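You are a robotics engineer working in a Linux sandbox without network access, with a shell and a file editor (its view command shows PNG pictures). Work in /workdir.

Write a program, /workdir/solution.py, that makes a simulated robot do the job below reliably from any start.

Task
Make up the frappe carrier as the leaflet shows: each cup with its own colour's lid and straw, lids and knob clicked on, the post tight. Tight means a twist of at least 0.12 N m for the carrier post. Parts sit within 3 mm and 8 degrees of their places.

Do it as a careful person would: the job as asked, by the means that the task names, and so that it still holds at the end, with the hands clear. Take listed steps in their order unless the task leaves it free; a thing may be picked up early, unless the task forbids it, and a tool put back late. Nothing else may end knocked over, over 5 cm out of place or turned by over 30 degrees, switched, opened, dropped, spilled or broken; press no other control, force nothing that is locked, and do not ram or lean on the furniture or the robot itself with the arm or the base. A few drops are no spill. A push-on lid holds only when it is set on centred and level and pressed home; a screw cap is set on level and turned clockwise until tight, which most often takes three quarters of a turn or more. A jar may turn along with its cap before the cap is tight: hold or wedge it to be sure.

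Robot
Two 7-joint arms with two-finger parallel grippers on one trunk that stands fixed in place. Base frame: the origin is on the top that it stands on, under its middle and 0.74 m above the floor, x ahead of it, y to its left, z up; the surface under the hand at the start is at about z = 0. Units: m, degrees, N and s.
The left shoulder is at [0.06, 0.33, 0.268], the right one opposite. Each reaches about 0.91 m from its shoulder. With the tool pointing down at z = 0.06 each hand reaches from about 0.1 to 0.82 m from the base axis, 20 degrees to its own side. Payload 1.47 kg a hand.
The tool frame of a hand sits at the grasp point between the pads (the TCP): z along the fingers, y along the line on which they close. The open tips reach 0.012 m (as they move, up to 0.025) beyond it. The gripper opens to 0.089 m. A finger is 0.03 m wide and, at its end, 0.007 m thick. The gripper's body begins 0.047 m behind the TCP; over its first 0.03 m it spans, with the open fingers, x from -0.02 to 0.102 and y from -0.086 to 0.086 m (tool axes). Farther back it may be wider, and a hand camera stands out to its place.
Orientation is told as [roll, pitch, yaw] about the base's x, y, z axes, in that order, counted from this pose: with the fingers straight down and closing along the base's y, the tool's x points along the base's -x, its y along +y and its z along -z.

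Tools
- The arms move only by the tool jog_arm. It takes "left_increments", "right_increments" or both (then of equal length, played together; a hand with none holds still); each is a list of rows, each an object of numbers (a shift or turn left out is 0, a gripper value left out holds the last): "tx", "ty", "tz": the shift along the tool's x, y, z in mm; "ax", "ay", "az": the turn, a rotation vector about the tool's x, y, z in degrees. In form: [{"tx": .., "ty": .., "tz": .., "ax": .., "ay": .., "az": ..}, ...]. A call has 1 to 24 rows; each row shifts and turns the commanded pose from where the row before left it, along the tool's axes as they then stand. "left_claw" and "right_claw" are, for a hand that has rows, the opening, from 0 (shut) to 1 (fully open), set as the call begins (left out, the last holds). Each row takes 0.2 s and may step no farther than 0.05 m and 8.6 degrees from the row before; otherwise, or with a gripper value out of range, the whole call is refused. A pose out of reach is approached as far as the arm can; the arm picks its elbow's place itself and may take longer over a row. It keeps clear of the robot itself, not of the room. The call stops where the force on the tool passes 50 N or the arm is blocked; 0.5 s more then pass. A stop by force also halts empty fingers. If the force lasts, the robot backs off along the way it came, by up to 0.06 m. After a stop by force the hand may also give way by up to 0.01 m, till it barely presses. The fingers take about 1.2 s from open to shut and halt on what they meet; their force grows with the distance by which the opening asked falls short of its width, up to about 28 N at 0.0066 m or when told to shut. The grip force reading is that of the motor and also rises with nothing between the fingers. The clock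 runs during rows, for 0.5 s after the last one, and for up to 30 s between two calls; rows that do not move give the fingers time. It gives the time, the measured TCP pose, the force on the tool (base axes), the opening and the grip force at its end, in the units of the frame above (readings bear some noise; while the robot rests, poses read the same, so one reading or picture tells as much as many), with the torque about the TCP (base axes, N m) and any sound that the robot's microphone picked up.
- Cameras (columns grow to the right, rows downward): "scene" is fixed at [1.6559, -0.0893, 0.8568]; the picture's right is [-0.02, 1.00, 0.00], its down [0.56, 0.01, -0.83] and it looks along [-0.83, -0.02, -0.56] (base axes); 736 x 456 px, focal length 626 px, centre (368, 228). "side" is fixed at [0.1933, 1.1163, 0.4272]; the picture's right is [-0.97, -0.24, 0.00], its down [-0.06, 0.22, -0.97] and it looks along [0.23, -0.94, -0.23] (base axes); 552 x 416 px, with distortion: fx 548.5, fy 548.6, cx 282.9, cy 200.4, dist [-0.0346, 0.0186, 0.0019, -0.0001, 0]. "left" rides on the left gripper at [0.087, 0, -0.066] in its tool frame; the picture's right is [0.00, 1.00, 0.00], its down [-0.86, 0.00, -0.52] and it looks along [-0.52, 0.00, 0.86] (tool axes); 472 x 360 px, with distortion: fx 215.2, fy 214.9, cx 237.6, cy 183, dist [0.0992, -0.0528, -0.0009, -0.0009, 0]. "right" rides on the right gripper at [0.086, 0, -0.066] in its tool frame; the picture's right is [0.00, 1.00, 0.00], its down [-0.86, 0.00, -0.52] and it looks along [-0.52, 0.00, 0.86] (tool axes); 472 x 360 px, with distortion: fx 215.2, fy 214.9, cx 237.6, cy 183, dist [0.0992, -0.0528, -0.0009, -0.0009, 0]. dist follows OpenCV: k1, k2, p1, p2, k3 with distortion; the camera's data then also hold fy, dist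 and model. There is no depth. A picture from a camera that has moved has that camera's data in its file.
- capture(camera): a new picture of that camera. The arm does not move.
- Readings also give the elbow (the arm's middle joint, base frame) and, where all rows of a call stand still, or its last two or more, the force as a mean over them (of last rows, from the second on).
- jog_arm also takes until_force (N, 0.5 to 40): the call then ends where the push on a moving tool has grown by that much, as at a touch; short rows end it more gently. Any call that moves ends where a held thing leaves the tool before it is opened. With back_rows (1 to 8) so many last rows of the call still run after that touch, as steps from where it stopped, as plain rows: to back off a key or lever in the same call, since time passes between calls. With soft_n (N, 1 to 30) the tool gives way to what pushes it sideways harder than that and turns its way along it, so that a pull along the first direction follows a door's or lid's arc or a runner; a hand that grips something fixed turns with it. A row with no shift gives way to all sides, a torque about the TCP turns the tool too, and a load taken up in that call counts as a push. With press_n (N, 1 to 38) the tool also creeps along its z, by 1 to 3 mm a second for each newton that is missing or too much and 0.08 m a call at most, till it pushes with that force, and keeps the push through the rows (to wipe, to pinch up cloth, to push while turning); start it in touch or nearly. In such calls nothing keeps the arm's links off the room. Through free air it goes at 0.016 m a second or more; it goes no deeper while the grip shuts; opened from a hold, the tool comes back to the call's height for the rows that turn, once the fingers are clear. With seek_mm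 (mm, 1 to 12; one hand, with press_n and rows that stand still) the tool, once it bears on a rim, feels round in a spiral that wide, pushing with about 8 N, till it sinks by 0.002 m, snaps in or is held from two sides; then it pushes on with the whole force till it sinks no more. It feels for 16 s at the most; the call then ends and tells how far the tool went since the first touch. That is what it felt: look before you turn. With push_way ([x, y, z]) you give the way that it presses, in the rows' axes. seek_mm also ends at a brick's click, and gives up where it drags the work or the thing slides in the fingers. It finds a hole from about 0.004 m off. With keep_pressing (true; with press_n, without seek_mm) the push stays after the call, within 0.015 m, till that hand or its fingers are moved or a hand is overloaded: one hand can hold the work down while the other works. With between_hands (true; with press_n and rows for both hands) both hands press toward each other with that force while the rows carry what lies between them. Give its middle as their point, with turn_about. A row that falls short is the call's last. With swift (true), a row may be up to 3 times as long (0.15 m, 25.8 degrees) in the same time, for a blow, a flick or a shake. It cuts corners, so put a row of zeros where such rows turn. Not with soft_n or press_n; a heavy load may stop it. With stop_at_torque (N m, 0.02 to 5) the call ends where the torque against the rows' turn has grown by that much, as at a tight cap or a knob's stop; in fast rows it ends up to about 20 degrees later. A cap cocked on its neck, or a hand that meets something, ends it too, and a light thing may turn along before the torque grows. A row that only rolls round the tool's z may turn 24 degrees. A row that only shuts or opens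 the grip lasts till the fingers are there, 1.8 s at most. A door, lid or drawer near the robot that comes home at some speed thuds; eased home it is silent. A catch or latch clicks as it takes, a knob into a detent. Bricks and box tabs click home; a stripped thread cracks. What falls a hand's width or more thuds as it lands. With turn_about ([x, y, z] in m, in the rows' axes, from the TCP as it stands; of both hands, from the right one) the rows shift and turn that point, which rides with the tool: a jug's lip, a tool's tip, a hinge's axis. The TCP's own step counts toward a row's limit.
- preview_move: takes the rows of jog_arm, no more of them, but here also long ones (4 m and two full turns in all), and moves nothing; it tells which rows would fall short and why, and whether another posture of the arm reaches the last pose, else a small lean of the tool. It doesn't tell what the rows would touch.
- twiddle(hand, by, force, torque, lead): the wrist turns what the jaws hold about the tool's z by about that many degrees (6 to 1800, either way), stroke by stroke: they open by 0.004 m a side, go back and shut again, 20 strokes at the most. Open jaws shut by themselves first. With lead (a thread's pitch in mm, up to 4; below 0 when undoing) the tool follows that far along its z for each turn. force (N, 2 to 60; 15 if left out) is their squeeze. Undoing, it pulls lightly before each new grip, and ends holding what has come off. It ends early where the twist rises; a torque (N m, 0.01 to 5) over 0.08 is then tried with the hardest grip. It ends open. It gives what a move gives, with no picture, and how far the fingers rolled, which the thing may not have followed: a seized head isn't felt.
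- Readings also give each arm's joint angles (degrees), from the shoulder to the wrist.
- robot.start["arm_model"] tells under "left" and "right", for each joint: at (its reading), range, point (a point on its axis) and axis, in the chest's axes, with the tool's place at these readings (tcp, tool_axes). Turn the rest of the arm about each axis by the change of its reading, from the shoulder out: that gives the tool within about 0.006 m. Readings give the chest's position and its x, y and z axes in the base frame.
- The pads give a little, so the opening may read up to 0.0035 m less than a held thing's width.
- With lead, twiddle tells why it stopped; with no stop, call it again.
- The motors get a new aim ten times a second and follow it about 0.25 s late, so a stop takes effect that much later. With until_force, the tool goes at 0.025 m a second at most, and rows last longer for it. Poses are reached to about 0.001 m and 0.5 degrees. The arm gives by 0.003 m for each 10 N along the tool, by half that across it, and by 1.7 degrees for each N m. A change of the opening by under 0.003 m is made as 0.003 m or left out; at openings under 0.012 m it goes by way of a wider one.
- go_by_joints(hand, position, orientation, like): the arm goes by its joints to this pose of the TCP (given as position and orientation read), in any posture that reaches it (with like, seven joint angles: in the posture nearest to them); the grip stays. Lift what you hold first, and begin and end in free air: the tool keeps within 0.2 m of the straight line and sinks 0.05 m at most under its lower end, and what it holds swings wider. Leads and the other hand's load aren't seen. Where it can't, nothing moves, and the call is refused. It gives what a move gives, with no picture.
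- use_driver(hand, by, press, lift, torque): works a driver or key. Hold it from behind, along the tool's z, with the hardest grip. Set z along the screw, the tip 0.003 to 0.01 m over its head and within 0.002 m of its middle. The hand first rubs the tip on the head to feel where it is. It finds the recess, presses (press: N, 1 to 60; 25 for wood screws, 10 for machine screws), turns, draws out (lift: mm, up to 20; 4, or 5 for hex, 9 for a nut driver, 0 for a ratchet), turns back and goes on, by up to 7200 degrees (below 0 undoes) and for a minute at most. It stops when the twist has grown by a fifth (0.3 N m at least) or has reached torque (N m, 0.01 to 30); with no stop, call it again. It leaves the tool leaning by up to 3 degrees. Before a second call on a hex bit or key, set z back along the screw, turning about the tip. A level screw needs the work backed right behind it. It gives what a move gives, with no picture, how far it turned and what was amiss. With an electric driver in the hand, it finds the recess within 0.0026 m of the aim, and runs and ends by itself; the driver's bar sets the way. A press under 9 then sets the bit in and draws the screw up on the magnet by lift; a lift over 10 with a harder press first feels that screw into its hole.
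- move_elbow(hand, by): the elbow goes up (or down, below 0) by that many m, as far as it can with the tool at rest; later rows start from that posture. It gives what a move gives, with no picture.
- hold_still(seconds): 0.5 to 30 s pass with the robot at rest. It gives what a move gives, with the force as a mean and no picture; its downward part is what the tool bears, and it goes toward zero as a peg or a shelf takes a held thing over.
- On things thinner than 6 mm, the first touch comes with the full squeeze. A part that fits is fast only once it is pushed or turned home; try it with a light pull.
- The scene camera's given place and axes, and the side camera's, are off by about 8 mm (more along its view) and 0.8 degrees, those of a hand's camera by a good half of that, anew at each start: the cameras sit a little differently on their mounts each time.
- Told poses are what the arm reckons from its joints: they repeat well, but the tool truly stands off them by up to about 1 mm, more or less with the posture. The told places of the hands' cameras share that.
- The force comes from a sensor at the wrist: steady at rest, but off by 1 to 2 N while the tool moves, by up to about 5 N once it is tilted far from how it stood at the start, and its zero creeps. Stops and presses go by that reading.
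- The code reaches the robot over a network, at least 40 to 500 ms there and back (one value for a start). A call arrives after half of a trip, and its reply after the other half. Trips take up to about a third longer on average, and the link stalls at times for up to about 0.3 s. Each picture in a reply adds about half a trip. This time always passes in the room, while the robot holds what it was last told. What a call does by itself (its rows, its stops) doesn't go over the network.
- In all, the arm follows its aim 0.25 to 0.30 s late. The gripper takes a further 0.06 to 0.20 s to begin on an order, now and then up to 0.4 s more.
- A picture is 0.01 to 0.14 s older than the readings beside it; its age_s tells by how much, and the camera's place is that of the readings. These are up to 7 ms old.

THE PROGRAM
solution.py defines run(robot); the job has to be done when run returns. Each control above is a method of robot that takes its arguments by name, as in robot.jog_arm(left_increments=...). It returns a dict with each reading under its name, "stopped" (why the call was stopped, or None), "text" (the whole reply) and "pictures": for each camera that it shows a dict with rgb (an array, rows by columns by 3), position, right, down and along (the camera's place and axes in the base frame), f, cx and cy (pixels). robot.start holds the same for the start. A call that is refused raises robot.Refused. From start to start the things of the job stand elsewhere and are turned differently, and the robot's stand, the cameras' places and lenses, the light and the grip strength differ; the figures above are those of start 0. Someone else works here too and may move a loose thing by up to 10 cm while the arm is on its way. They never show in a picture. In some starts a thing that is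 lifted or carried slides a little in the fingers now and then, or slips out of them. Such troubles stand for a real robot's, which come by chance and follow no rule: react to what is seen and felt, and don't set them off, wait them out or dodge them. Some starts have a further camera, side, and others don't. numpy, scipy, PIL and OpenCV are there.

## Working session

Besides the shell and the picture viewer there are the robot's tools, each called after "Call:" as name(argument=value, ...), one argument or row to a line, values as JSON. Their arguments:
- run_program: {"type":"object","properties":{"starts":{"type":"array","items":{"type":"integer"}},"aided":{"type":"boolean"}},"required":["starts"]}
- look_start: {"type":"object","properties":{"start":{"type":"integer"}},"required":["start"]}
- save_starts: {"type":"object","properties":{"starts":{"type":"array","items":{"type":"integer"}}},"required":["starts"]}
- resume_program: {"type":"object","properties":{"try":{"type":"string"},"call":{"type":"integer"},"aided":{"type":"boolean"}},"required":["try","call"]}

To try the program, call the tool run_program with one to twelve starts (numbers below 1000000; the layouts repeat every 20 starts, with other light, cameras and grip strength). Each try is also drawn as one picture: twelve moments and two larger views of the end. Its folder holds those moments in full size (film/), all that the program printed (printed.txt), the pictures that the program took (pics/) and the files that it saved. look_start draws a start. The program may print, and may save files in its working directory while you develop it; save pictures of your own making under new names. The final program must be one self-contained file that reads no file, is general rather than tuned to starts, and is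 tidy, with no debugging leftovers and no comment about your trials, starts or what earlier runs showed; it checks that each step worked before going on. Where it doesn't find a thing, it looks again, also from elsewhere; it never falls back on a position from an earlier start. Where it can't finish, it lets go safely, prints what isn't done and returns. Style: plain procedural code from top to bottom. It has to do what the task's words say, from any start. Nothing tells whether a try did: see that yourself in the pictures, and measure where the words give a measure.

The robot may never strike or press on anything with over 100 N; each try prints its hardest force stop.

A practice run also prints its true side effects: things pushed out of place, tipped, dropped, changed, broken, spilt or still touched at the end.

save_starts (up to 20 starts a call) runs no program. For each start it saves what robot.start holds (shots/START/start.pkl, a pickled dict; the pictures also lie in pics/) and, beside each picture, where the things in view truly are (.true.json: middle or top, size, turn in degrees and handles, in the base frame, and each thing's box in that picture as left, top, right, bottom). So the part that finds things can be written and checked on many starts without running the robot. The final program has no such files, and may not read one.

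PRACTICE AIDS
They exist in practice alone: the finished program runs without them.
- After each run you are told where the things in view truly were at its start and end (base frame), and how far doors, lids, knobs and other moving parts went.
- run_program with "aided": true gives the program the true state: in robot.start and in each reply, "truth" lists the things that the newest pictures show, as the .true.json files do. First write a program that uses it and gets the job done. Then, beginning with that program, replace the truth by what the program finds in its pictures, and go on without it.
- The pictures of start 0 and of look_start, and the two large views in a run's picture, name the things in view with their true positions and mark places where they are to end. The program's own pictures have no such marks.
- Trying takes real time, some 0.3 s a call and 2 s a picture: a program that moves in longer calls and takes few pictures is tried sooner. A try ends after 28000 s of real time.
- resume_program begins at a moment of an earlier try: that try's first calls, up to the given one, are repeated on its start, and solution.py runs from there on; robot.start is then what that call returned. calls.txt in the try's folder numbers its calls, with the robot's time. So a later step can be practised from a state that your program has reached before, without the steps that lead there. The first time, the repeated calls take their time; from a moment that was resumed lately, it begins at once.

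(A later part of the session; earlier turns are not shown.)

```bash
cd /workdir; cat src/c_*.py src/d_*.py
```

```text
# ---------------------------------------------------------------- the arm and the room round it

def call(control, **arguments):
    try:
        state['reply'] = getattr(state['robot'], control)(**arguments)
    except state['robot'].Refused as refusal:
        raise RuntimeError(f'{control} was refused: {refusal}')
    state['clicked'] |= any(sound in str(state['reply'].get('heard')) for sound in ('click', 'snap'))
    return state['reply']


def reading(name):
    return np.array(state['reply'][f"{state['hand']}_{name}"], float)


def tool_pose():
    return reading('position'), Rotation.from_euler('xyz', reading('orientation'), degrees=True).as_matrix() * [-1, 1, -1]


def shoulder(hand=None):
    start = state['robot'].start
    return np.add(start['chest position'], start['arm_model'][hand or state['hand']]['point'][0])


def chain(joints):
    """For rows of joint angles: the tool's places and axes, and a point and the direction of each joint's axis."""
    model = state['robot'].start['arm_model'][state['hand']]
    turn = np.tile(np.eye(3), (len(joints), 1, 1))
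    shift = np.tile(state['robot'].start['chest position'], (len(joints), 1))
    points, axes = [], []
    for i, (point, axis) in enumerate(zip(np.array(model['point']), unit(np.array(model['axis'])))):
        points.append(turn @ point + shift)
        axes.append(turn @ axis)
        turn = turn @ turned(np.radians(joints[:, i:i + 1] - model['at'][i]) * axis)
        shift = points[-1] - turn @ point
    return turn @ model['tcp'] + shift, turn @ np.transpose(model['tool_axes']), np.stack(points, 1), np.stack(axes, 1)


def postures(places, turns):
    """Joint angles with the elbow up for these tool poses, which of them are within easy reach, and the joints' places."""
    model = state['robot'].start['arm_model'][state['hand']]
    low, high = np.transpose(model['range'])
    joints = np.tile([0.0, 0, 0, 90, 0, 90, 0], (len(places), 1))
    wrist = places - 0.2 * turns[:, :, 2] - shoulder()
    joints[:, 0] = np.degrees(np.arctan2(wrist[:, 1], wrist[:, 0])) * model['axis'][0][2]
    _, now, _, axes = chain(joints)
    rest_of_turn = Rotation.from_matrix(turns @ now.transpose(0, 2, 1)).as_quat()
    joints[:, 6] = 2 * np.degrees(np.arctan2(np.sum(rest_of_turn[:, :3] * axes[:, 6], 1), rest_of_turn[:, 3]))
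    free = [0, 1, 3, 4, 5, 6]
    for _ in range(20):
        place, now, points, axes = chain(joints)
        error = np.hstack([places - place, 0.3 * Rotation.from_matrix(turns @ now.transpose(0, 2, 1)).as_rotvec()])
        slopes = np.concatenate([np.cross(axes, place[:, None] - points), 0.3 * axes], 2)[:, free]
        step = np.linalg.solve(slopes @ slopes.transpose(0, 2, 1) + 1e-4 * np.eye(6), slopes @ error[:, :, None])[:, :, 0]
        joints[:, free] += np.degrees(step / np.maximum(1, np.abs(step).max(1, keepdims=True) / 0.4))
        joints[:, 6] = (joints[:, 6] + 180) % 360 - 180
        joints[:, :6] = np.clip(joints[:, :6], low[:6] + 5, high[:6] - 5)
    easy = (np.linalg.norm(error, axis=1) < 0.001) & (np.abs(joints[:, 6]) < 145) & (joints[:, 5] > 10)
    return joints, easy & (np.linalg.norm(points[:, 5] - shoulder(), axis=1) < 0.638), points


def box_points(boxes, spacing):
    points = []
    for a, b in np.array(boxes):
        grid = np.stack(np.meshgrid(*[np.linspace(i, j, int(abs(j - i) / spacing) + 2) for i, j in zip(a, b)]), -1).reshape(-1, 3)
        points.append(grid[np.any(np.isclose(grid, a) | np.isclose(grid, b), 1)])
    return np.concatenate(points).astype(np.float32)


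@functools.lru_cache(None)
def hand_points(gap):
    """Points on the finger tips, and on the rest of the hand, in tool axes."""
    fingers = finger_boxes(gap)
    return box_points(fingers[:4], 0.007), box_points([*fingers[4:], *HAND], 0.014)


def cells(points):
    """Where points lie on the height map, whose cells are 2 mm wide."""
    return (points[..., :2] + np.float32([0.3, 1.0])) / np.float32(0.002)


def obstacles(skip=None):
    """Maps of the height of all that is known, widened by 2, 8, 20 and 48 mm."""
    pieces = [piece for other in parts() if other is not skip and not other.get('held') for piece in slices(other)]
    pieces += [slab_corners(name) for name in SLABS if things[name]['p'] is not None]
    other_arm = (*shoulder(OTHER[state['hand']])[:2], 0.1, 0.65)
    pieces += [[x, y, top] + radius * level(np.arange(16) * np.pi / 8) for x, y, radius, top in state['fixtures'] + [other_arm]]
    leaflet = things['leaflet']
    for up in np.linspace(0, LEAFLET[1], 40) if leaflet['p'] is not None else []:
        strip = on_leaflet(np.array([-1, 1, 1, -1]) * LEAFLET[0], [up, up, LEAFLET[1] + 0.01, LEAFLET[1] + 0.01])
        strip[:, 2] = strip[0, 2] + 0.006
        pieces.append(leaflet['p'] + strip @ frame(leaflet).T)
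    heights = np.zeros((900, 750), np.float32)
    for piece in sorted(pieces, key=lambda piece: piece[:, 2].max()):
        fill(heights, cells(piece), piece[:, 2].max())
    kernels = [cv2.getStructuringElement(shape, (3, 3)) for shape in (cv2.MORPH_RECT, cv2.MORPH_CROSS, cv2.MORPH_CROSS)]
    maps = {}
    for n in range(24):
        heights = cv2.dilate(heights, kernels[n % 3])
        if 2 * n + 2 in (2, 8, 20, 48):
            maps[2 * n + 2] = heights
    return maps


def headroom(heights, points):
    """For each row of points, by how much the lowest one clears the height map."""
    below = cv2.remap(heights, np.ascontiguousarray(cells(points), np.float32), None, cv2.INTER_NEAREST)
    return (points[..., 2] - below).min(1)


def carried(points, places, turns):
    """Points in tool axes, for each of these tool poses."""
    return places[:, None].astype(np.float32) + points @ turns.transpose(0, 2, 1).astype(np.float32)


def arm_headroom(maps, joints):
    """By how much the upper arm, the forearm and the wrist clear the things under them."""
    links = [joints[:, a] + (joints[:, b] - joints[:, a]) * share for a, b in ((1, 3), (3, 5), (5, 6)) for share in (0.25, 0.5, 0.75, 1)]
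    return headroom(maps[48], np.stack(links, 1)) - 0.05


def pose_costs(places, turns, gap, maps):
    """How awkward it is to come down on these tool poses: infinite where the hand would touch or the arm not reach."""
    tips, body = hand_points(round(float(gap), 3))
    costs = (1 + turns[:, 2, 2]) * 1.5
    costs[turns[:, 2, 2] > 0.04] = np.inf
    for hand, place, turn in state['barred']:
        near = (np.linalg.norm((places - place) * [1, 1, 0.4], axis=1) < 0.04) & (np.sum(turns * turn, (1, 2)) > 2.7)
        costs[near & (hand == state['hand'])] = np.inf
    for points, least, margin, wider in ((tips, 0.001, 2, 8), (body, 0.005, 8, 20)):
        left = np.flatnonzero(np.isfinite(costs))
        for chunk in np.array_split(left, len(left) // 300 + 1) if len(left) else []:
            world = carried(points, places[chunk], turns[chunk])
            costs[chunk] += np.where(headroom(maps[margin], world) < least, np.inf, 0.5 * (headroom(maps[wider], world) < least))
    left = np.flatnonzero(np.isfinite(costs))
    if len(left):
        joints, easy, points = postures(places[left], turns[left])
        easy &= (arm_headroom(maps, points) > 0) & (np.linalg.norm(points[:, 5] + 0.07 * UP - shoulder(), axis=1) < 0.642)
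        costs[left] += np.where(easy, 0.3 * (joints[:, 6] / 145) ** 4 + 0.2 * (joints[:, 4] / 90) ** 2, np.inf)
    return costs


def tool_poses(p, a, feet, axes):
    """For each way of holding a part (its foot and axis in tool axes), 24 tool poses round the part at p, a."""
    spokes = rings(np.array([[1.0, 0]]), a, 24)[0]
    part = np.stack([spokes, np.cross(a, spokes), np.broadcast_to(a, spokes.shape)], 2)
    radial = unit(np.cross([0, -1, 0], axes))
    turns = part @ np.stack([radial, np.cross(axes, radial), axes], 1)[:, None]
    return (p - (turns @ feet[:, None, :, None])[..., 0]).reshape(-1, 3), turns.reshape(-1, 3, 3)


def load():
    """The part in the hand, with its pose brought up to date; None if the hand is empty."""
    for thing in parts():
        if thing.get('held'):
            place, turn = tool_pose()
            thing['p'], thing['a'] = place + turn @ thing['held'][0], turn @ thing['held'][1]
            return thing
    return None


def follow(poses, step=0.04, claw=None, **options):
    """Moves the tool through these poses in straight lines; tells why it was stopped, if it was."""
    rows, (place, turn) = [], tool_pose()
    for goal, goal_turn in poses:
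        spin = Rotation.from_matrix(turn.T @ goal_turn).as_rotvec()
        count = int(max(np.linalg.norm(goal - place) / step, np.degrees(np.linalg.norm(spin)) / 8)) + 1
        for i in range(count):
            shift = (goal - place) / count @ turn @ turned(spin * i / count)
            rows.append(dict(zip(('tx', 'ty', 'tz', 'ax', 'ay', 'az'), np.r_[shift * 1000, np.degrees(spin) / count].tolist())))
        place, turn = goal, goal_turn
    if claw is not None:
        options[state['hand'] + '_claw'] = float(np.clip(claw / FULL_GAP, 0, 1))
    for chunk in np.array_split(rows, (len(rows) - 1) // 24 + 1):
        stopped = call('jog_arm', **{state['hand'] + '_increments': list(chunk)}, **options)['stopped']
        if load() and reading('finger_gap') < 0.4 * load()['width']:
            raise RuntimeError(f"the {load()['name']} slipped out of the fingers")
        if stopped:
            return stopped
    return None


def rise(height, **options):
    place, turn = tool_pose()
    return follow([(place + height * UP, turn)], **options)


def set_gap(gap):
    follow([tool_pose()], claw=gap)


def swing(turn, place):
    """A tool's orientation as its lean (a rotation vector) and its turn from the direction of the arm."""
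    axis = np.cross(-UP, turn[:, 2])
    lean = unit(axis) * np.arctan2(np.linalg.norm(axis), -turn[2, 2])
    ahead, arm = turned(-lean) @ turn[:, 0], place - 0.2 * turn[:, 2] - shoulder()
    heading = np.arctan2(arm[1], arm[0])
    return np.r_[lean, heading + (np.arctan2(ahead[1], ahead[0]) - heading + np.pi) % (2 * np.pi) - np.pi]


def on_top(xy):
    """How far points lie inside the part of the table between the robot and the mat's far side."""
    corners = [shoulder('left'), shoulder('right'), *slab_corners('mat')] if things['mat']['p'] is not None else None
    if corners is None:
        return np.ones(xy.shape[:-1])
    hull = cv2.convexHull(np.float32(corners)[:, :2].copy())[:, 0]
    sides = unit(np.roll(hull, -1, 0) - hull)
    return ((xy[..., None, 1] - hull[:, 1]) * sides[:, 0] - (xy[..., None, 0] - hull[:, 0]) * sides[:, 1]).min(-1)


def travel(goal, goal_turn, claw=None):
    """Goes up, across and down to a pose, on the lowest way that is clear, within reach and over the table."""
    (place, turn), maps, held = tool_pose(), obstacles(), load()
    points = np.vstack(hand_points(round(float(reading('finger_gap')), 3)) + (hand_points(round(claw, 3)) if claw else ()))
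    if held:
        points = np.vstack([points, (slices(held).reshape(-1, 3) - place) @ turn]).astype(np.float32)
    first, last = swing(turn, place), swing(goal_turn, goal)
    way = (goal - place) * [1, 1, 0]
    share = np.linspace(0, 1, int(max(np.linalg.norm(way) / 0.025, np.degrees(np.abs(last - first)).max() / 6)) + 2)[:, None]
    angles = first + (last - first) * share
    turns = turned(angles[:, :3]) @ turned(angles[:, 3:] * UP) * [1, -1, -1]
    routes = []
    for bulge in (0, 0.06, -0.06, 0.12, -0.12, 0.2, -0.2) if np.linalg.norm(way) > 0.1 else (0,):
        path = (place + way * share + np.cross(UP, unit(way)) * bulge * np.sin(np.pi * share)) * [1, 1, 0]
        needed = 0.015 - headroom(maps[20], carried(points, path, turns))
        needed[[0, -1]] = place[2], goal[2]
        path[:, 2] = np.minimum(np.maximum.accumulate(needed), np.maximum.accumulate(needed[::-1])[::-1])
        path[:, 2] = np.max([path[:, 2], np.r_[path[1:, 2], 0], np.r_[0, path[:-1, 2]]], 0)
        _, easy, joints = postures(path, turns)
        risk = 3 * np.mean(np.clip(0.12 - on_top(path), 0, 1)) if held else 0
        routes.append((path[:, 2].mean() + 0.2 * abs(bulge) + risk + np.mean(~easy | (arm_headroom(maps, joints) < 0)), path))
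    path = min(routes, key=lambda route: route[0])[1]
    if path[0, 2] > place[2] + 0.004:
        expect(rise(path[0, 2] - place[2], step=0.03))
    expect(follow([*zip(path[1:], turns[1:]), (path[-1], goal_turn), (goal, goal_turn)], claw=claw))
    if np.linalg.norm(reading('position') - goal) > 0.006:
        state['barred'].append((state['hand'], goal, goal_turn))
        raise RuntimeError('the arm fell short')


def expect(stopped):
    if stopped:
        raise RuntimeError(f'the arm was stopped: {stopped}')


def go_by_joints(place, turn):
    joints = postures(place[None], turn[None])[0][0]
    angles = Rotation.from_matrix(turn * [-1, 1, -1]).as_euler('xyz', degrees=True)
    expect(call('go_by_joints', hand=state['hand'], position=place.tolist(), orientation=angles.tolist(), like=joints.tolist())['stopped'])


def upright_tool(heading):
    """The tool pointing down with its camera on this side."""
    return turned(heading * UP) * [1, -1, -1]


def ready_pose():
    side = np.sign(shoulder()[1])
    return shoulder() * [1, 1, 0] + [0.25, -0.1 * side, 0.42], upright_tool(-0.4 * side)


def park():
    """Takes the hand out to its own side and back."""
    heading = 2.2 * np.sign(shoulder()[1])
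    go_by_joints(shoulder() * [1, 1, 0] + 0.4 * level(heading) + 0.42 * UP, upright_tool(heading))


# ---------------------------------------------------------------- looking

FLAT_PLAY = (0.02, 0.02, 1e-5, 1e-5, 1e-5, 0.1)


def look(name=None):
    name = name or state['hand']
    picture = state['robot'].capture(camera=name)['pictures'][name]
    view = make_view(name, picture, tool_pose() if name == state['hand'] else None, reading('finger_gap'))
    state['count'] = view['number'] = state['count'] + 1
    if load():
        view['load'] = slices(load())
    elif name == state['hand']:
        state['views'] = state['views'][-13:] + [view]
    return view


def views_of(thing):
    """The pictures taken since the thing last moved."""
    return [view for view in state['views'] if view['number'] > thing.get('moved', 0)]


def look_at(point, distance, earlier=(), lowest=0.0, tries=3):
    """Takes a picture of a point, from as different a side as it can from those of the earlier pictures."""
    start = state['robot'].start
    picture, maps = start['pictures'][state['hand']], obstacles()
    turn = Rotation.from_euler('xyz', start[state['hand'] + '_orientation'], degrees=True).as_matrix() * [-1, 1, -1]
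    eye, along = (picture['position'] - np.array(start[state['hand'] + '_position'])) @ turn, picture['along'] @ turn
    leans = np.radians([-30, -15, 0, 15, 0, 15])
    feet = eye + along * distance * np.array([1, 1, 1, 1, 1.3, 1.3])[:, None]
    places, turns = tool_poses(point, UP, feet, -np.column_stack([np.sin(leans), 0 * leans, np.cos(leans)]))
    places[:, 2] = np.maximum(places[:, 2], lowest)
    costs = pose_costs(places - 0.02 * UP, turns, FULL_GAP, {margin: maps[max(margin, 20)] for margin in maps})
    sights = places + turns @ eye - point
    costs += 0.5 * np.linalg.norm(places - reading('position'), axis=1) + 3 * np.linalg.norm(sights, axis=1) + 2 * (unit(sights)[:, 2] < 0.7)
    costs += 0.7 * (headroom(maps[2], point + sights[:, None] * np.linspace(0.06 / distance, 1, 40)[:, None]) < 0)
    for view in earlier:
        costs += 2 * np.exp(-np.sum((unit(sights) - unit(view['eye'] - point)) ** 2, 1) / 0.25)
    if not np.isfinite(costs.min()):
        raise RuntimeError('there is no place to look from')
    try:
        travel(places[np.argmin(costs)], turns[np.argmin(costs)], FULL_GAP)
    except RuntimeError:
        if not tries:
            raise
        return look_at(point, distance, earlier, lowest, tries - 1)
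    return look()


def table_spots(step, margin):
    spots = spots_round(things['mat']['p'], 0.8, step)
    return spots[(on_top(spots) > -margin) | (inside('mat', spots) > -0.13) & (on_top(spots) > -2 * margin)]


def adopt(thing, found, views):
    """Takes over a pose that a search gave, and sharpens it."""
    thing['score'], thing['p'], thing['a'] = found
    fit(thing, views, (0.004, 0.004, 0.001) + (0.1 if tilt(thing['a']) > 1 else 1e-4,) * 3, pivot=middle(thing))
    straws = [things[colour + ' straw'] for colour in COLOURS]
    if thing['kind'] == 'straw' and all(s['p'] is not None and tilt(s['a']) < 10 and not s.get('placed') for s in straws):
        feet = np.array([straw['p'] for straw in straws]) * [1, 1, 0]
        if np.abs(feet - feet.mean(0)).max() < 0.07:
            things['rack'].update(p=feet.mean(0), a=np.linalg.svd(feet - feet.mean(0))[2][0])


def find_carrier():
    """Finds the carrier from afar, then from close by, and with it how the cameras sit."""
    carrier = things['carrier']
    for attempt in range(4):
        scene = look('scene')
        score, p, a = search(carrier, [scene], np.tile(spots_round(np.array([0.45, 0.0]), 0.5, 0.01), (12, 1)))
        far = p if score > 0.4 else np.array([0.45, 0.25 * (attempt - 1.5), 0])
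        views = [look_at(far, 0.4, lowest=0.36)]
        score, p, a = search(carrier, views, np.tile(spots_round(far, 0.08 if score > 0.4 else 0.35, 0.008), (30, 1)))
        if score > 0.55:
            carrier['p'], carrier['a'] = p, a
            state['mount']['scene'][:3] = np.clip((p - far) @ scene['axes'], -0.04, 0.04)
            return scene, views
    raise RuntimeError('the carrier is nowhere to be seen')


def find_flat(name, views, spots, axes):
    thing = things[name]
    tries = [search(thing, views, spots, axes=axes())]
    while max(found[0] for found in tries) < 0.45 and len(tries) < 4:
        tries.append(search(thing, views, spots, axes=axes()))
    thing['score'], thing['p'], thing['a'] = max(tries, key=lambda found: found[0])
    fit(thing, views, FLAT_PLAY, (6, 4, 3, 2))


def calibrate(views):
    """Finds how the hand's camera sits on its mount, from four pictures of the carrier."""
    carrier = things['carrier']
    while len(views) < 4:
        views.append(look_at(carrier['p'], 0.3, views, lowest=0.23))
    fit(carrier, views, FLAT_PLAY, (10, 8, 6, 4, 3, 2, 2, 1.5), mount=True)
    if match(carrier, views)[0] < 0.6:
        raise RuntimeError('the pictures of the carrier do not agree')
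    balance(views)


def survey():
    """Finds the carrier, the mat, the leaflet and all the parts."""
    scene, views = find_carrier()
    carrier, mat = things['carrier'], things['mat']
    fit(carrier, [scene], (1e-5,) * 6, (6, 4, 3, 2), mount=True)
    find_flat('mat', [scene] + views, spots_round(carrier['p'], 0.1, 0.003), lambda: carrier['a'])
    balance([scene])
    spots = np.tile(spots_round(carrier['p'], 0.6, 0.015), (8, 1))
    away = np.arctan2(*(spots - carrier['p'][:2]).T[::-1])
    find_flat('leaflet', [scene] + views, spots, lambda: level(away - np.pi / 2 + random.uniform(-1.1, 1.1, len(spots))))
    calibrate(views)
    look_round()
    for name in ('mat', 'leaflet'):
        fit(things[name], state['views'], FLAT_PLAY, (8, 6, 4, 3, 2))
    balance(state['views'])
    loose = [thing for thing in things.values() if thing['kind'] in SHAPES]
    spots = table_spots(0.004, 0.04)
    for thing in loose:
        found = search(thing, state['views'], spots[inside('mat', spots) > -0.03])
        if found[0] > 0.38:
            adopt(thing, found, state['views'])
    for thing in loose:
        if thing['p'] is None or match(thing, state['views'])[0] < 0.6:
            found = find(thing, state['views'], spots)
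            if found[0] > 0.38:
                adopt(thing, found, state['views'])
    if things['post']['p'] is not None:
        state['fixtures'].append((*things['post']['p'][:2], 0.006, 0.022))


def look_round(count=3):
    """Takes pictures of both ends of the mat."""
    mat = things['mat']
    for end in sorted((mat['p'] + 0.28 * mat['a'], mat['p'] - 0.28 * mat['a']), key=lambda end: end[1]):
        views = []
        while len(views) < count:
            views.append(look_at(end, 0.34, views, lowest=0.23))


def seek(thing):
    """Looks for a part that isn't where it was: first round its last place, then over the whole table."""
    last, thing['p'], thing['moved'] = thing['p'], None, state['count']
    if last is not None:
        last = np.r_[last[:2], 0.02]
        for _ in range(2):
            look_at(last, 0.32, views_of(thing), lowest=0.2)
        found = find(thing, views_of(thing), spots_round(last, 0.16, 0.004), 1)
        if found[0] > 0.55:
            return adopt(thing, found, views_of(thing))
    for point in (things['mat']['p'], (things['mat']['p'] + shoulder() * [1, 1, 0]) / 2):
        look_at(point, 0.4, views_of(thing), lowest=0.25)
    look_round(2)
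    found = find(thing, views_of(thing), table_spots(0.004, 0.1), 1)
    if found[0] < 0.42:
        raise RuntimeError(f"the {thing['name']} is nowhere to be seen")
    return adopt(thing, found, views_of(thing))


def review(view, target):
    """Follows other loose parts that this picture shows to have moved."""
    for thing in parts():
        if thing is not target and not thing.get('placed') and np.linalg.norm(middle(thing) - view['eye']) < 0.45:
            score, sight = match(thing, [view])
            if sight > 0.7 and score < 0.2:
                found = search(thing, [view], spots_round(thing['p'], 0.13, 0.003))
                if found[0] > 0.6 and np.linalg.norm(found[1] - thing['p']) > 0.008:
                    thing['moved'] = view['number'] - 1
                    adopt(thing, found, [view])


def locate(thing):
    """Measures a loose part from the hand's pose above it; tells whether the hand is still in place to take it."""
    view, before = look(), (middle(thing), thing['a'])
    review(view, thing)
    fit(thing, [view], (0.004, 0.004, 1e-4, 1e-4, 1e-4, 1e-4), (6, 4, 2))
    score = match(thing, [view])[0]
    if score < 0.4 or np.linalg.norm(middle(thing) - before[0]) > 0.008:
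        found = find(thing, [view], spots_round(before[0], 0.13, 0.003))
        thing['moved'] = view['number'] - 1
        if found[0] < 0.5:
            seek(thing)
        else:
            adopt(thing, found, [view])
        return False
    rim = ground(thing['p'] + 0.5 * SHAPES[thing['kind']][1, 0] * level(np.arange(8) * np.pi / 4))
    if score < 0.62 or tilt(thing['a']) > 1 or np.ptp(rim) > 0:
        if thing.get('studied', -1) < thing.get('moved', 0):
            views = [view, look_at(middle(thing), 0.2, [view])]
            views.append(look_at(middle(thing), 0.2, views))
            adopt(thing, find(thing, views, spots_round(middle(thing), 0.015, 0.003), 1), views)
            thing['studied'] = state['count']
            return False
    fit(thing, [view], (0.003, 0.003, 3e-4) + (0.01 if tilt(thing['a']) > 1 else 1e-4,) * 3, pivot=middle(thing))
    return True


def ends_at(straw, view, hidden, feet, axes):
    """From 0 to 1, how plainly the straw's colour reaches just as far as these feet."""
    sight = unit(view['eye'] - feet)
    across = np.cross(np.cross(axes, sight), axes)
    step = 0.0028 * axes / np.maximum(np.linalg.norm(across, axis=1, keepdims=True), 0.2)
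    pixels = project(view, (feet + size(straw)[0] * unit(across))[:, None] + step[:, None] * np.array([[1], [2], [-1], [-2]]))
    own = has_paint(view, pixels, straw['colour'])
    return np.where(sample(hidden, pixels, 9).max(1) > feet[:, 2], 0.5, own[:, :2].mean(1) * (1 - own[:, 2:].mean(1)))


def measure_grip(thing, view):
    """Measures how the part sits between the fingers, allowing for a slide or a swivel; tells how well that fits."""
    place, turn = view['tool']
    pivot, hidden = place + turn[:, 2] * (finger_reach(thing['width']) - 0.008), cover(view, thing)
    across = unit(np.cross(turn[:, 1], UP))
    slides, slips = np.array([0.003 * across, 0.008 * np.cross(turn[:, 1], across)]), np.zeros((1, 3))
    for spread, count in ((1, 3000), (0.35, 900), (0.12, 450)):
        noise = random.normal(size=(count, 3)) * spread * random.choice([0, 0.5, 1, 1.4], (count, 3))
        slips = np.vstack([slips, np.resize(slips, (count, 3)) + noise])
        swivel = turned(0.2 * slips[:, 2:] * turn[:, 1])
        feet, axes = pivot + swivel @ (thing['p'] - pivot) + slips[:, :2] @ slides, swivel @ thing['a']
        scores, sight = rate(thing, feet, axes, [view], [hidden], 120)
        if thing['kind'] == 'straw':
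            scores *= 0.6 + 0.4 * ends_at(thing, view, hidden, feet, axes)
        best = np.argsort(np.abs(slips) ** 0.7 @ (0.06, 0.05, 0.05) - scores * sight / (sight + 0.05))[:6]
        slips = slips[best]
    thing['p'], thing['a'] = feet[best[0]], axes[best[0]]
    fit(thing, [view], (0.001, 0.0005, 0.001, 0.01, 0.02, 0.01), axes=turn, pivot=pivot)
    thing['held'], view['load'] = ((thing['p'] - place) @ turn, thing['a'] @ turn), slices(thing)
    return match(thing, [view])[0]


def measure_carrier(view):
    """Brings the carrier's pose up to date, and with it that of the parts on it; tells whether it was seen."""
    carrier = things['carrier']
    placed = [(thing, (thing['p'] - carrier['p']) @ frame(carrier)) for thing in parts() if thing.get('placed')]

    def take_along():
        for thing, local in placed:
            thing['p'] = on_carrier(*local)

    before = carrier['p'], carrier['a']
    fit(carrier, [view], (0.002, 0.002, 1e-5, 1e-5, 1e-5, 0.01), (4, 2, 1.5))
    take_along()
    score, sight = match(carrier, [view])
    if score < 0.45 and sight > 0.1:
        spots = np.tile(spots_round(before[0], 0.12, 0.004), (4, 1))
        found = search(carrier, [view], spots, axes=unit(before[1] + random.normal(size=(len(spots), 3)) * [0.2, 0.2, 0]))
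        carrier['p'], carrier['a'] = found[1:] if found[0] > max(0.45, score + 0.1) else before
        take_along()
        fit(carrier, [view], (0.002, 0.002, 1e-5, 1e-5, 1e-5, 0.01))
        take_along()
    return match(carrier, [view])[0] > 0.35
```

```bash
cd /workdir; cat src/e_*.py
```

```text
# ---------------------------------------------------------------- taking and putting

def seat_of(thing):
    """The part that this one is set on; None if that is the carrier."""
    below = {'knob': 'post', 'lid': thing['colour'] + ' cup', 'straw': thing['colour'] + ' lid'}
    return things[below[thing['kind']]] if thing['kind'] in below else None


def goal(thing):
    """Where the part's foot belongs, and how far above that it begins to go in."""
    kind, below = thing['kind'], seat_of(thing)
    if kind == 'post':
        return on_carrier(0, 0, SLABS['carrier'][2]), 0.011
    if kind == 'knob':
        return below['p'] + 0.15 * below['a'], 0.012
    if kind == 'lid':
        return below['p'] + (size(below)[1] - LID_OVERLAP) * below['a'], LID_OVERLAP
    if kind == 'straw':
        top = below['p'] + size(below)[1] * below['a']
        return np.r_[top[:2], WELL_FLOOR + FLOOR], top[2] - WELL_FLOOR - FLOOR
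    well = POT_WELLS[int(thing['name'][-1]) - 1] if kind == 'pot' else {**CUP_WELLS, **TIN_WELLS}[thing['colour']]
    return on_carrier(*well, WELL_FLOOR), SLABS['carrier'][2] - WELL_FLOOR


@functools.lru_cache(None)
def holds(kind):
    """The ways to hold a part: its foot and axis in tool axes, its width, the tool's lean and a cost."""
    ways, (radii, heights) = [], SHAPES[kind][1:-1].T
    for rank, (height, width, depth) in enumerate(GRIPS[kind]):
        for lean in (0, 10, 20, 30, 45, 60, 75, 90, -10, -20, -30, -45, -60, -75, -90):
            axis = -np.array([np.sin(np.radians(lean)), 0, np.cos(np.radians(lean))])
            for aside in (0, 0.008, -0.008):
                foot = [aside, 0, finger_reach(width) - depth] - height * axis
                points = np.vstack(hand_points(width)) - foot
                along = points @ axis
                room = np.linalg.norm(points - along[:, None] * axis, axis=1) - np.interp(along - 0.001, heights, radii, -1, -1)
                cost = abs(lean) / 100 + 0.25 * rank + 0.3 * (aside != 0) + 3 * (kind == 'post' and (lean, aside) != (0, 0))
                if room.min() > -0.0015:
                    ways.append((foot, axis, width, abs(lean), cost))
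    return [np.array(column) for column in zip(*ways)]


def opening(width):
    return min(FULL_GAP, width + 0.014)


def hold_costs(thing, p, a, maps, wanted=True):
    """For each way to hold the part at this pose: the cost of the best tool pose, and that pose."""
    feet, axes, widths, _, _ = holds(thing['kind'])
    places, turns = tool_poses(p, a, feet, axes)
    costs = np.full(len(places), np.inf)
    chosen = np.repeat(np.broadcast_to(wanted, len(feet)), 24)
    costs[chosen] = pose_costs(places[chosen], turns[chosen], opening(widths.max()), maps)
    best = np.arange(len(feet)) * 24 + costs.reshape(-1, 24).argmin(1)
    return costs[best], places[best], turns[best]


def free_spots(thing, maps):
    """A few level, open spots within easy reach where the part can be set down, the best first."""
    spots = table_spots(0.02, 0)
    round_it = spots[:, None] + 0.05 * level(np.arange(8) * np.pi / 4)[:, :2]
    floor = ground(spots)
    room = [headroom(maps[48], np.dstack([points, np.broadcast_to(0.009, points.shape[:2])])) > 0 for points in (spots[:, None], round_it)]
    costs = np.linalg.norm(spots - thing['p'][:2], axis=1) + 0.4 * ~room[1] + 4 * np.clip(0.12 - on_top(spots), 0, 1)
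    for hand in {state['hand'], 'right'}:
        costs += 4 * np.clip(np.abs(np.linalg.norm(spots - shoulder(hand)[:2], axis=1) - 0.47) - 0.12, 0, 1)
    costs[~room[0] | (np.ptp(ground(round_it), axis=1) > 0) | (floor > 0.01)] = np.inf
    chosen = []
    while np.isfinite(costs.min()) and len(chosen) < 3:
        chosen.append(spots[np.argmin(costs)])
        costs[np.linalg.norm(spots - chosen[-1], axis=1) < 0.09] = np.inf
    return chosen


def resting_poses(thing, maps):
    """How the part can be left at the free spots: standing, or else lying in one of a few directions."""
    shape, spots = SHAPES[thing['kind']], free_spots(thing, maps)
    foot, top = shape[1], shape[np.argmax(shape[:, 0])]
    slope = np.arctan2(top[0] - foot[0], max(top[1], 0.01))
    ways = [(spot, UP) for spot in spots if thing['kind'] != 'straw']
    for spot in spots if thing['kind'] != 'lid' else []:
        headings = np.arctan2(*(shoulder()[:2] - spot)[::-1]) + np.radians([0, 60, -60, 180])
        ways += [(spot, np.cos(slope) * direction + np.sin(slope) * UP) for direction in level(headings)]
    return [(rest(thing, spot[None], axis[None])[0], axis) for spot, axis in ways]


def plan(thing):
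    """How to take a part: the tool's pose, the part's width there, and where to leave it if it can't go straight in.

    Only the right hand puts parts in; the left one just brings them nearer. None if there is no way.
    """
    maps = obstacles(thing)
    _, _, widths, leans, own = holds(thing['kind'])
    here, places, turns = hold_costs(thing, thing['p'], thing['a'], maps)
    there, total, stop = own, here + np.inf, None
    if state['hand'] == 'right':
        there = hold_costs(thing, goal(thing)[0], UP, maps, leans <= LEANS[thing['kind']])[0] + own
        total = here + there
    standing = there
    for foot, axis in resting_poses(thing, maps) if np.isfinite(here.min()) and np.isinf(total.min()) else []:
        costs = hold_costs(thing, foot, axis, maps)[0]
        if np.isfinite((costs + (there if axis[2] > 0.99 else standing)).min()):
            standing = np.minimum(standing, costs) if axis[2] > 0.99 else standing
            total, stop = here + costs + own, (foot, axis)
        if np.isfinite(total.min()):
            break
    best = np.argmin(total)
    return (places[best], turns[best], widths[best], stop) if np.isfinite(total[best]) else None


def choose_hand(thing):
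    """Changes over to the hand that can take the part, the right one if it can; returns that hand's plan."""
    working = state['hand']
    for hand in ('right', 'left'):
        state['hand'] = hand
        way = plan(thing)
        state['hand'] = working
        if way and hand != working:
            travel(*ready_pose())
            park()
            state['hand'] = hand
            go_by_joints(*ready_pose())
            if not state['mount'][hand].any():
                calibrate([])
        if way:
            return way
    seek(thing)
    raise RuntimeError(f"there is no way to take the {thing['name']}")


def take(thing):
    """Grips a part and lifts it off; returns where it has to be set down first, if anywhere."""
    for _ in range(6):
        if thing['p'] is None:
            seek(thing)
        place, turn, width, stop = choose_hand(thing)
        travel(place + 0.06 * UP, turn, opening(width))
        before = thing['p'], thing['a']
        if locate(thing):
            break
    else:
        raise RuntimeError(f"the {thing['name']} can't be made out")
    twist = turned(np.cross(before[1], thing['a']))
    place, turn = thing['p'] + twist @ (place - before[0]), twist @ turn
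    follow([(place + 0.055 * UP, turn)])
    thing['moved'], thing['placed'] = state['count'], False
    follow([(place + 0.012 * UP, turn)], step=0.005, until_force=5)
    if reading('position')[2] < place[2] + 0.016:
        follow([(place, turn)], step=0.003, until_force=5)
    if reading('position')[2] > place[2] + 0.003:
        raise RuntimeError(f"the fingers met something on their way to the {thing['name']}")
    set_gap(0)
    if not 0.5 * width < reading('finger_gap') + 0.001 < width + 0.005:
        raise RuntimeError(f"the fingers did not close on the {thing['name']}")
    place, turn = tool_pose()
    foot, axis = (thing['p'] - place) @ turn, thing['a'] @ turn
    thing['held'], thing['width'] = (foot * [1, 0, 1], unit(axis * [1, 0, 1])), width
    if measure_grip(thing, look()) < 0.3:
        raise RuntimeError(f"what the fingers hold doesn't look like the {thing['name']}")
    if thing['kind'] in ('post', 'straw') and tilt(thing['a']) < 20:
        expect(rise(0.04, step=0.008))
    return stop


def aim(thing, p, a):
    """The tool's pose, nearest to its present one, that puts the held part's foot at p and its axis along a."""
    turn = tool_pose()[1]
    axis = np.cross(turn @ thing['held'][1], a)
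    turn = turned(unit(axis) * np.arcsin(min(1, np.linalg.norm(axis)))) @ turn
    return p - turn @ thing['held'][0], turn


def carry(thing, p, a, height):
    """Takes the held part to this height over a pose, with the hand turned so that it can come down; False if it can't."""
    places, turns = tool_poses(p, a, *(np.array([value]) for value in thing['held']))
    costs = pose_costs(places, turns, opening(thing['width']), obstacles())
    costs += 0.05 * (1 - turns[:, :, 0] @ tool_pose()[1][:, 0])
    if np.isfinite(costs.min()):
        place, turn = places[np.argmin(costs)] + height * UP, turns[np.argmin(costs)]
        if np.linalg.norm(place - reading('position')) > 0.012 or np.trace(turn.T @ tool_pose()[1]) < 2.99:
            travel(place + 0.025 * UP, turn)
        expect(follow([(place, turn)], step=0.005, until_force=5))
    return np.isfinite(costs.min())


def let_go(thing):
    """Opens the fingers and takes the hand up from the part."""
    load()
    thing['held'], thing['moved'] = None, state['count']
    set_gap(opening(thing['width']))
    expect(rise(0.06, step=0.012))


def set_down(thing, stop=None):
    """Leaves the held part at a free spot."""
    for p, a in ([stop] if stop else []) + resting_poses(thing, obstacles()):
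        if carry(thing, p, a, 0.025):
            measure_grip(thing, look())
            follow([aim(thing, p + 0.012 * UP, a)], step=0.005, until_force=4)
            follow([aim(thing, p - 0.005 * UP, a)], step=0.0015, until_force=2.5)
            let_go(thing)
            thing['p'], thing['a'] = np.r_[thing['p'][:2], p[2]], a
            return
    raise RuntimeError(f"there is no free spot for the {thing['name']}")


def line_up(thing):
    """Brings the held part right over its seat, going by pictures of both; False if the grip doesn't allow it."""
    clear = {'lid': 0.035, 'knob': 0.035, 'straw': 0.085}.get(thing['kind'], 0.014)
    for _ in range(5):
        p, depth = goal(thing)
        if tilt(-thing['held'][1]) > LEANS[thing['kind']] or not carry(thing, p, UP, depth + clear):
            return False
        view, expected = look(), thing['p']
        held = measure_grip(thing, view)
        if not measure_carrier(view):
            return False
        if seat_of(thing):
            fit(seat_of(thing), [view], (0.0015, 0.0015, 1e-4, 1e-4, 1e-4, 1e-4))
        if held > 0.3 and np.linalg.norm(goal(thing)[0] - p) + np.linalg.norm(thing['p'] - expected) < 0.005 and tilt(thing['a']) < 4:
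            return True
    return False


def lower(thing):
    """Lets the held part down into its seat, feeling for it round the place seen; tells whether it went in."""
    (p, depth), side = goal(thing), tool_pose()[1][:, 1]
    follow([aim(thing, p + (depth + 0.008) * UP, UP)], step=0.005, until_force=4)
    above = depth
    for ahead, aside in PECKS:
        spot = p + (ahead * np.cross(side, UP) + aside * side) / 1000
        follow([aim(thing, spot + (max(above, depth) + 0.003) * UP, UP)], step=0.002, until_force=4)
        follow([aim(thing, spot + (depth - 0.008) * UP, UP)], step=0.0012, until_force=3)
        above = load()['p'][2] - p[2]
        if above < depth + (0.004 if thing['kind'] == 'lid' else -0.004):
            break
        if above > depth + 0.012:
            return False
    else:
        return False
    if above > 0.015 and follow([aim(thing, spot + 0.008 * UP, UP)], step=0.005, until_force=4):
        return False
    follow([aim(thing, spot - 0.004 * UP, UP)], step=0.0012, until_force=3)
    return thing['kind'] == 'lid' or load()['p'][2] - p[2] < 0.007


def press():
    """Pushes down, harder each time, until a click is heard; tells whether one was."""
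    for force in (13, 20, 28, 36):
        if not state['clicked']:
            rise(-0.006 - 0.0006 * force, step=0.0012, until_force=force)
    rise(min(0.012, max(0, reading('contact_force')[2]) * 0.0003), step=0.003)
    return state['clicked']


def press_knob(knob):
    """Pushes the knob home with the shut fingers: it takes more than the pads can hold it against."""
    turn = upright_tool(swing(*tool_pose()[::-1])[3])
    touch = knob['p'] + (size(knob)[1] + finger_reach(0)) * UP
    expect(follow([(touch + 0.03 * UP, turn)], step=0.01, claw=0))
    set_gap(0)
    follow([(touch - 0.005 * UP, turn)], step=0.002, until_force=3)
    home = press()
    expect(rise(0.06, step=0.012, claw=opening(knob['width'])))
    return home


def tighten(post):
    """Screws the held post down until the wrist feels it tight; the fingers end open."""
    load()
    post['held'] = None
    for turn in (1000, 120, 120, 120, 120, 120, 120):
        if 'torque asked' in str(call('twiddle', hand=state['hand'], by=turn, lead=1.25, torque=0.17)['stopped']):
            return True
    return False


def measure_seat(thing, views):
    """Measures a part that was let go at its goal; tells how well it fits there."""
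    measure_carrier(views[-1])
    p = goal(thing)[0]
    thing['p'], thing['a'] = p, UP
    fit(thing, views, (0.003, 0.003, 0.001, 0.01, 0.01, 0.01), (4, 3, 2, 1.5))
    if np.linalg.norm(thing['p'] - p) > 0.004 or tilt(thing['a']) > 5 or thing['kind'] in ('post', 'knob'):
        thing['p'], thing['a'] = p, UP
    return match(thing, views)[0]


def sits(thing):
    """Looks whether a part stands in its place; where a picture leaves a doubt, from more sides."""
    views, thing['placed'] = [look()], True
    while measure_seat(thing, views) < 0.45:
        if len(views) == 3:
            score, thing['placed'] = match(thing, views)[0], False
            found = find(thing, views, spots_round(thing['p'], 0.12, 0.003), 1)
            if found[0] > max(0.45, score + 0.12):
                adopt(thing, found, views)
                return False
            return score > 0.27
        views.append(look_at(middle(thing), 0.22, views))
    return True


def put_in(thing):
    """Puts the held part in its place and makes it fast; False if it has to be gripped anew first."""
    kind = thing['kind']
    for _ in range(3):
        if not line_up(thing):
            return False
        state['clicked'] = False
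        if lower(thing) and (kind != 'lid' or press()):
            break
        print(f"The {thing['name']} did not go in; trying again.")
        expect(rise(goal(thing)[1] + 0.01, step=0.008))
    else:
        return False
    foot, axis = thing['held']
    in_line = tilt(-axis) < 4 and np.linalg.norm(np.cross(foot, axis)) < 0.004
    fast = kind == 'lid' or kind == 'post' and in_line and tighten(thing)
    let_go(thing)
    if fast or kind == 'knob' and press_knob(thing):
        thing['placed'] = True
        measure_seat(thing, [look()])
    elif kind not in ('post', 'knob'):
        thing['placed'] = sits(thing)
    return True


def recover():
    """After a mishap: frees the hand, keeping a part that it still holds, and looks for one that fell."""
    thing = load()
    if not thing:
        set_gap(reading('finger_gap') + 0.012)
        rise(0.07, step=0.012)
    elif reading('finger_gap') > 0.4 * thing['width']:
        rise(0.04, step=0.01)
    else:
        thing['held'], thing['moved'] = None, state['count']
        over_seat = np.linalg.norm((thing['p'] - goal(thing)[0])[:2]) < 0.012
        rise(0.05, step=0.02, claw=opening(thing['width']))
        seated = over_seat and sits(thing)
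        thing['placed'] = seated and thing['kind'] not in ('post', 'knob', 'lid')
        if not seated:
            seek(thing)


def give_up():
    """Leaves a part that the hand still holds at a free spot, or else on what is below it."""
    thing = load()
    try:
        if thing:
            set_down(thing)
    except TROUBLES:
        if load():
            rise(-reading('position')[2], step=0.005, until_force=3)
            let_go(thing)


def bring(thing):
    """Brings one part to its place, by way of free spots where the grip has to change."""
    mishap = False
    for _ in range(10):
        try:
            if mishap:
                mishap = False
                recover()
            elif thing.get('held'):
                if state['hand'] == 'left' or not put_in(thing):
                    set_down(thing)
            else:
                stop = take(thing)
                if stop or not put_in(thing):
                    set_down(thing, stop)
        except TROUBLES as trouble:
            print(f"{thing['name']}: {trouble}")
            mishap = True
        if thing.get('placed'):
            return True
    give_up()
    return False


def run(robot):
    state.update(robot=robot, reply=robot.start, count=0, views=[], barred=[], fixtures=list(STAND), clicked=False,
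                 mount={name: np.zeros(6) for name in ('left', 'right', 'scene')},
                 white={name: np.array([133.0, 122.0, 110.0]) for name in ('left', 'right', 'scene')})
    list_things()
    try:
        for state['hand'] in ('right', 'left'):
            rise(max(0, 0.4 - reading('position')[2]))
        park()
        state['hand'] = 'right'
        go_by_joints(*ready_pose())
        survey()
        for kind in ('post', 'knob', 'pot', 'tin', 'cup', 'lid', 'straw'):
            waiting = [thing for thing in things.values() if thing['kind'] == kind]
            for _ in range(2):  # What stood in the way of a part may be gone by the second round.
                waiting = [thing for thing in waiting if not bring(thing)]
            if waiting:
                break
        travel(*ready_pose())
    except TROUBLES as trouble:
        print(f'Stopping: {trouble}')
    missing = [thing['name'] for thing in things.values() if thing['kind'] in SHAPES and not thing.get('placed')]
    print('Not done: ' + ', '.join(missing) if missing else 'All parts are in place.')
```

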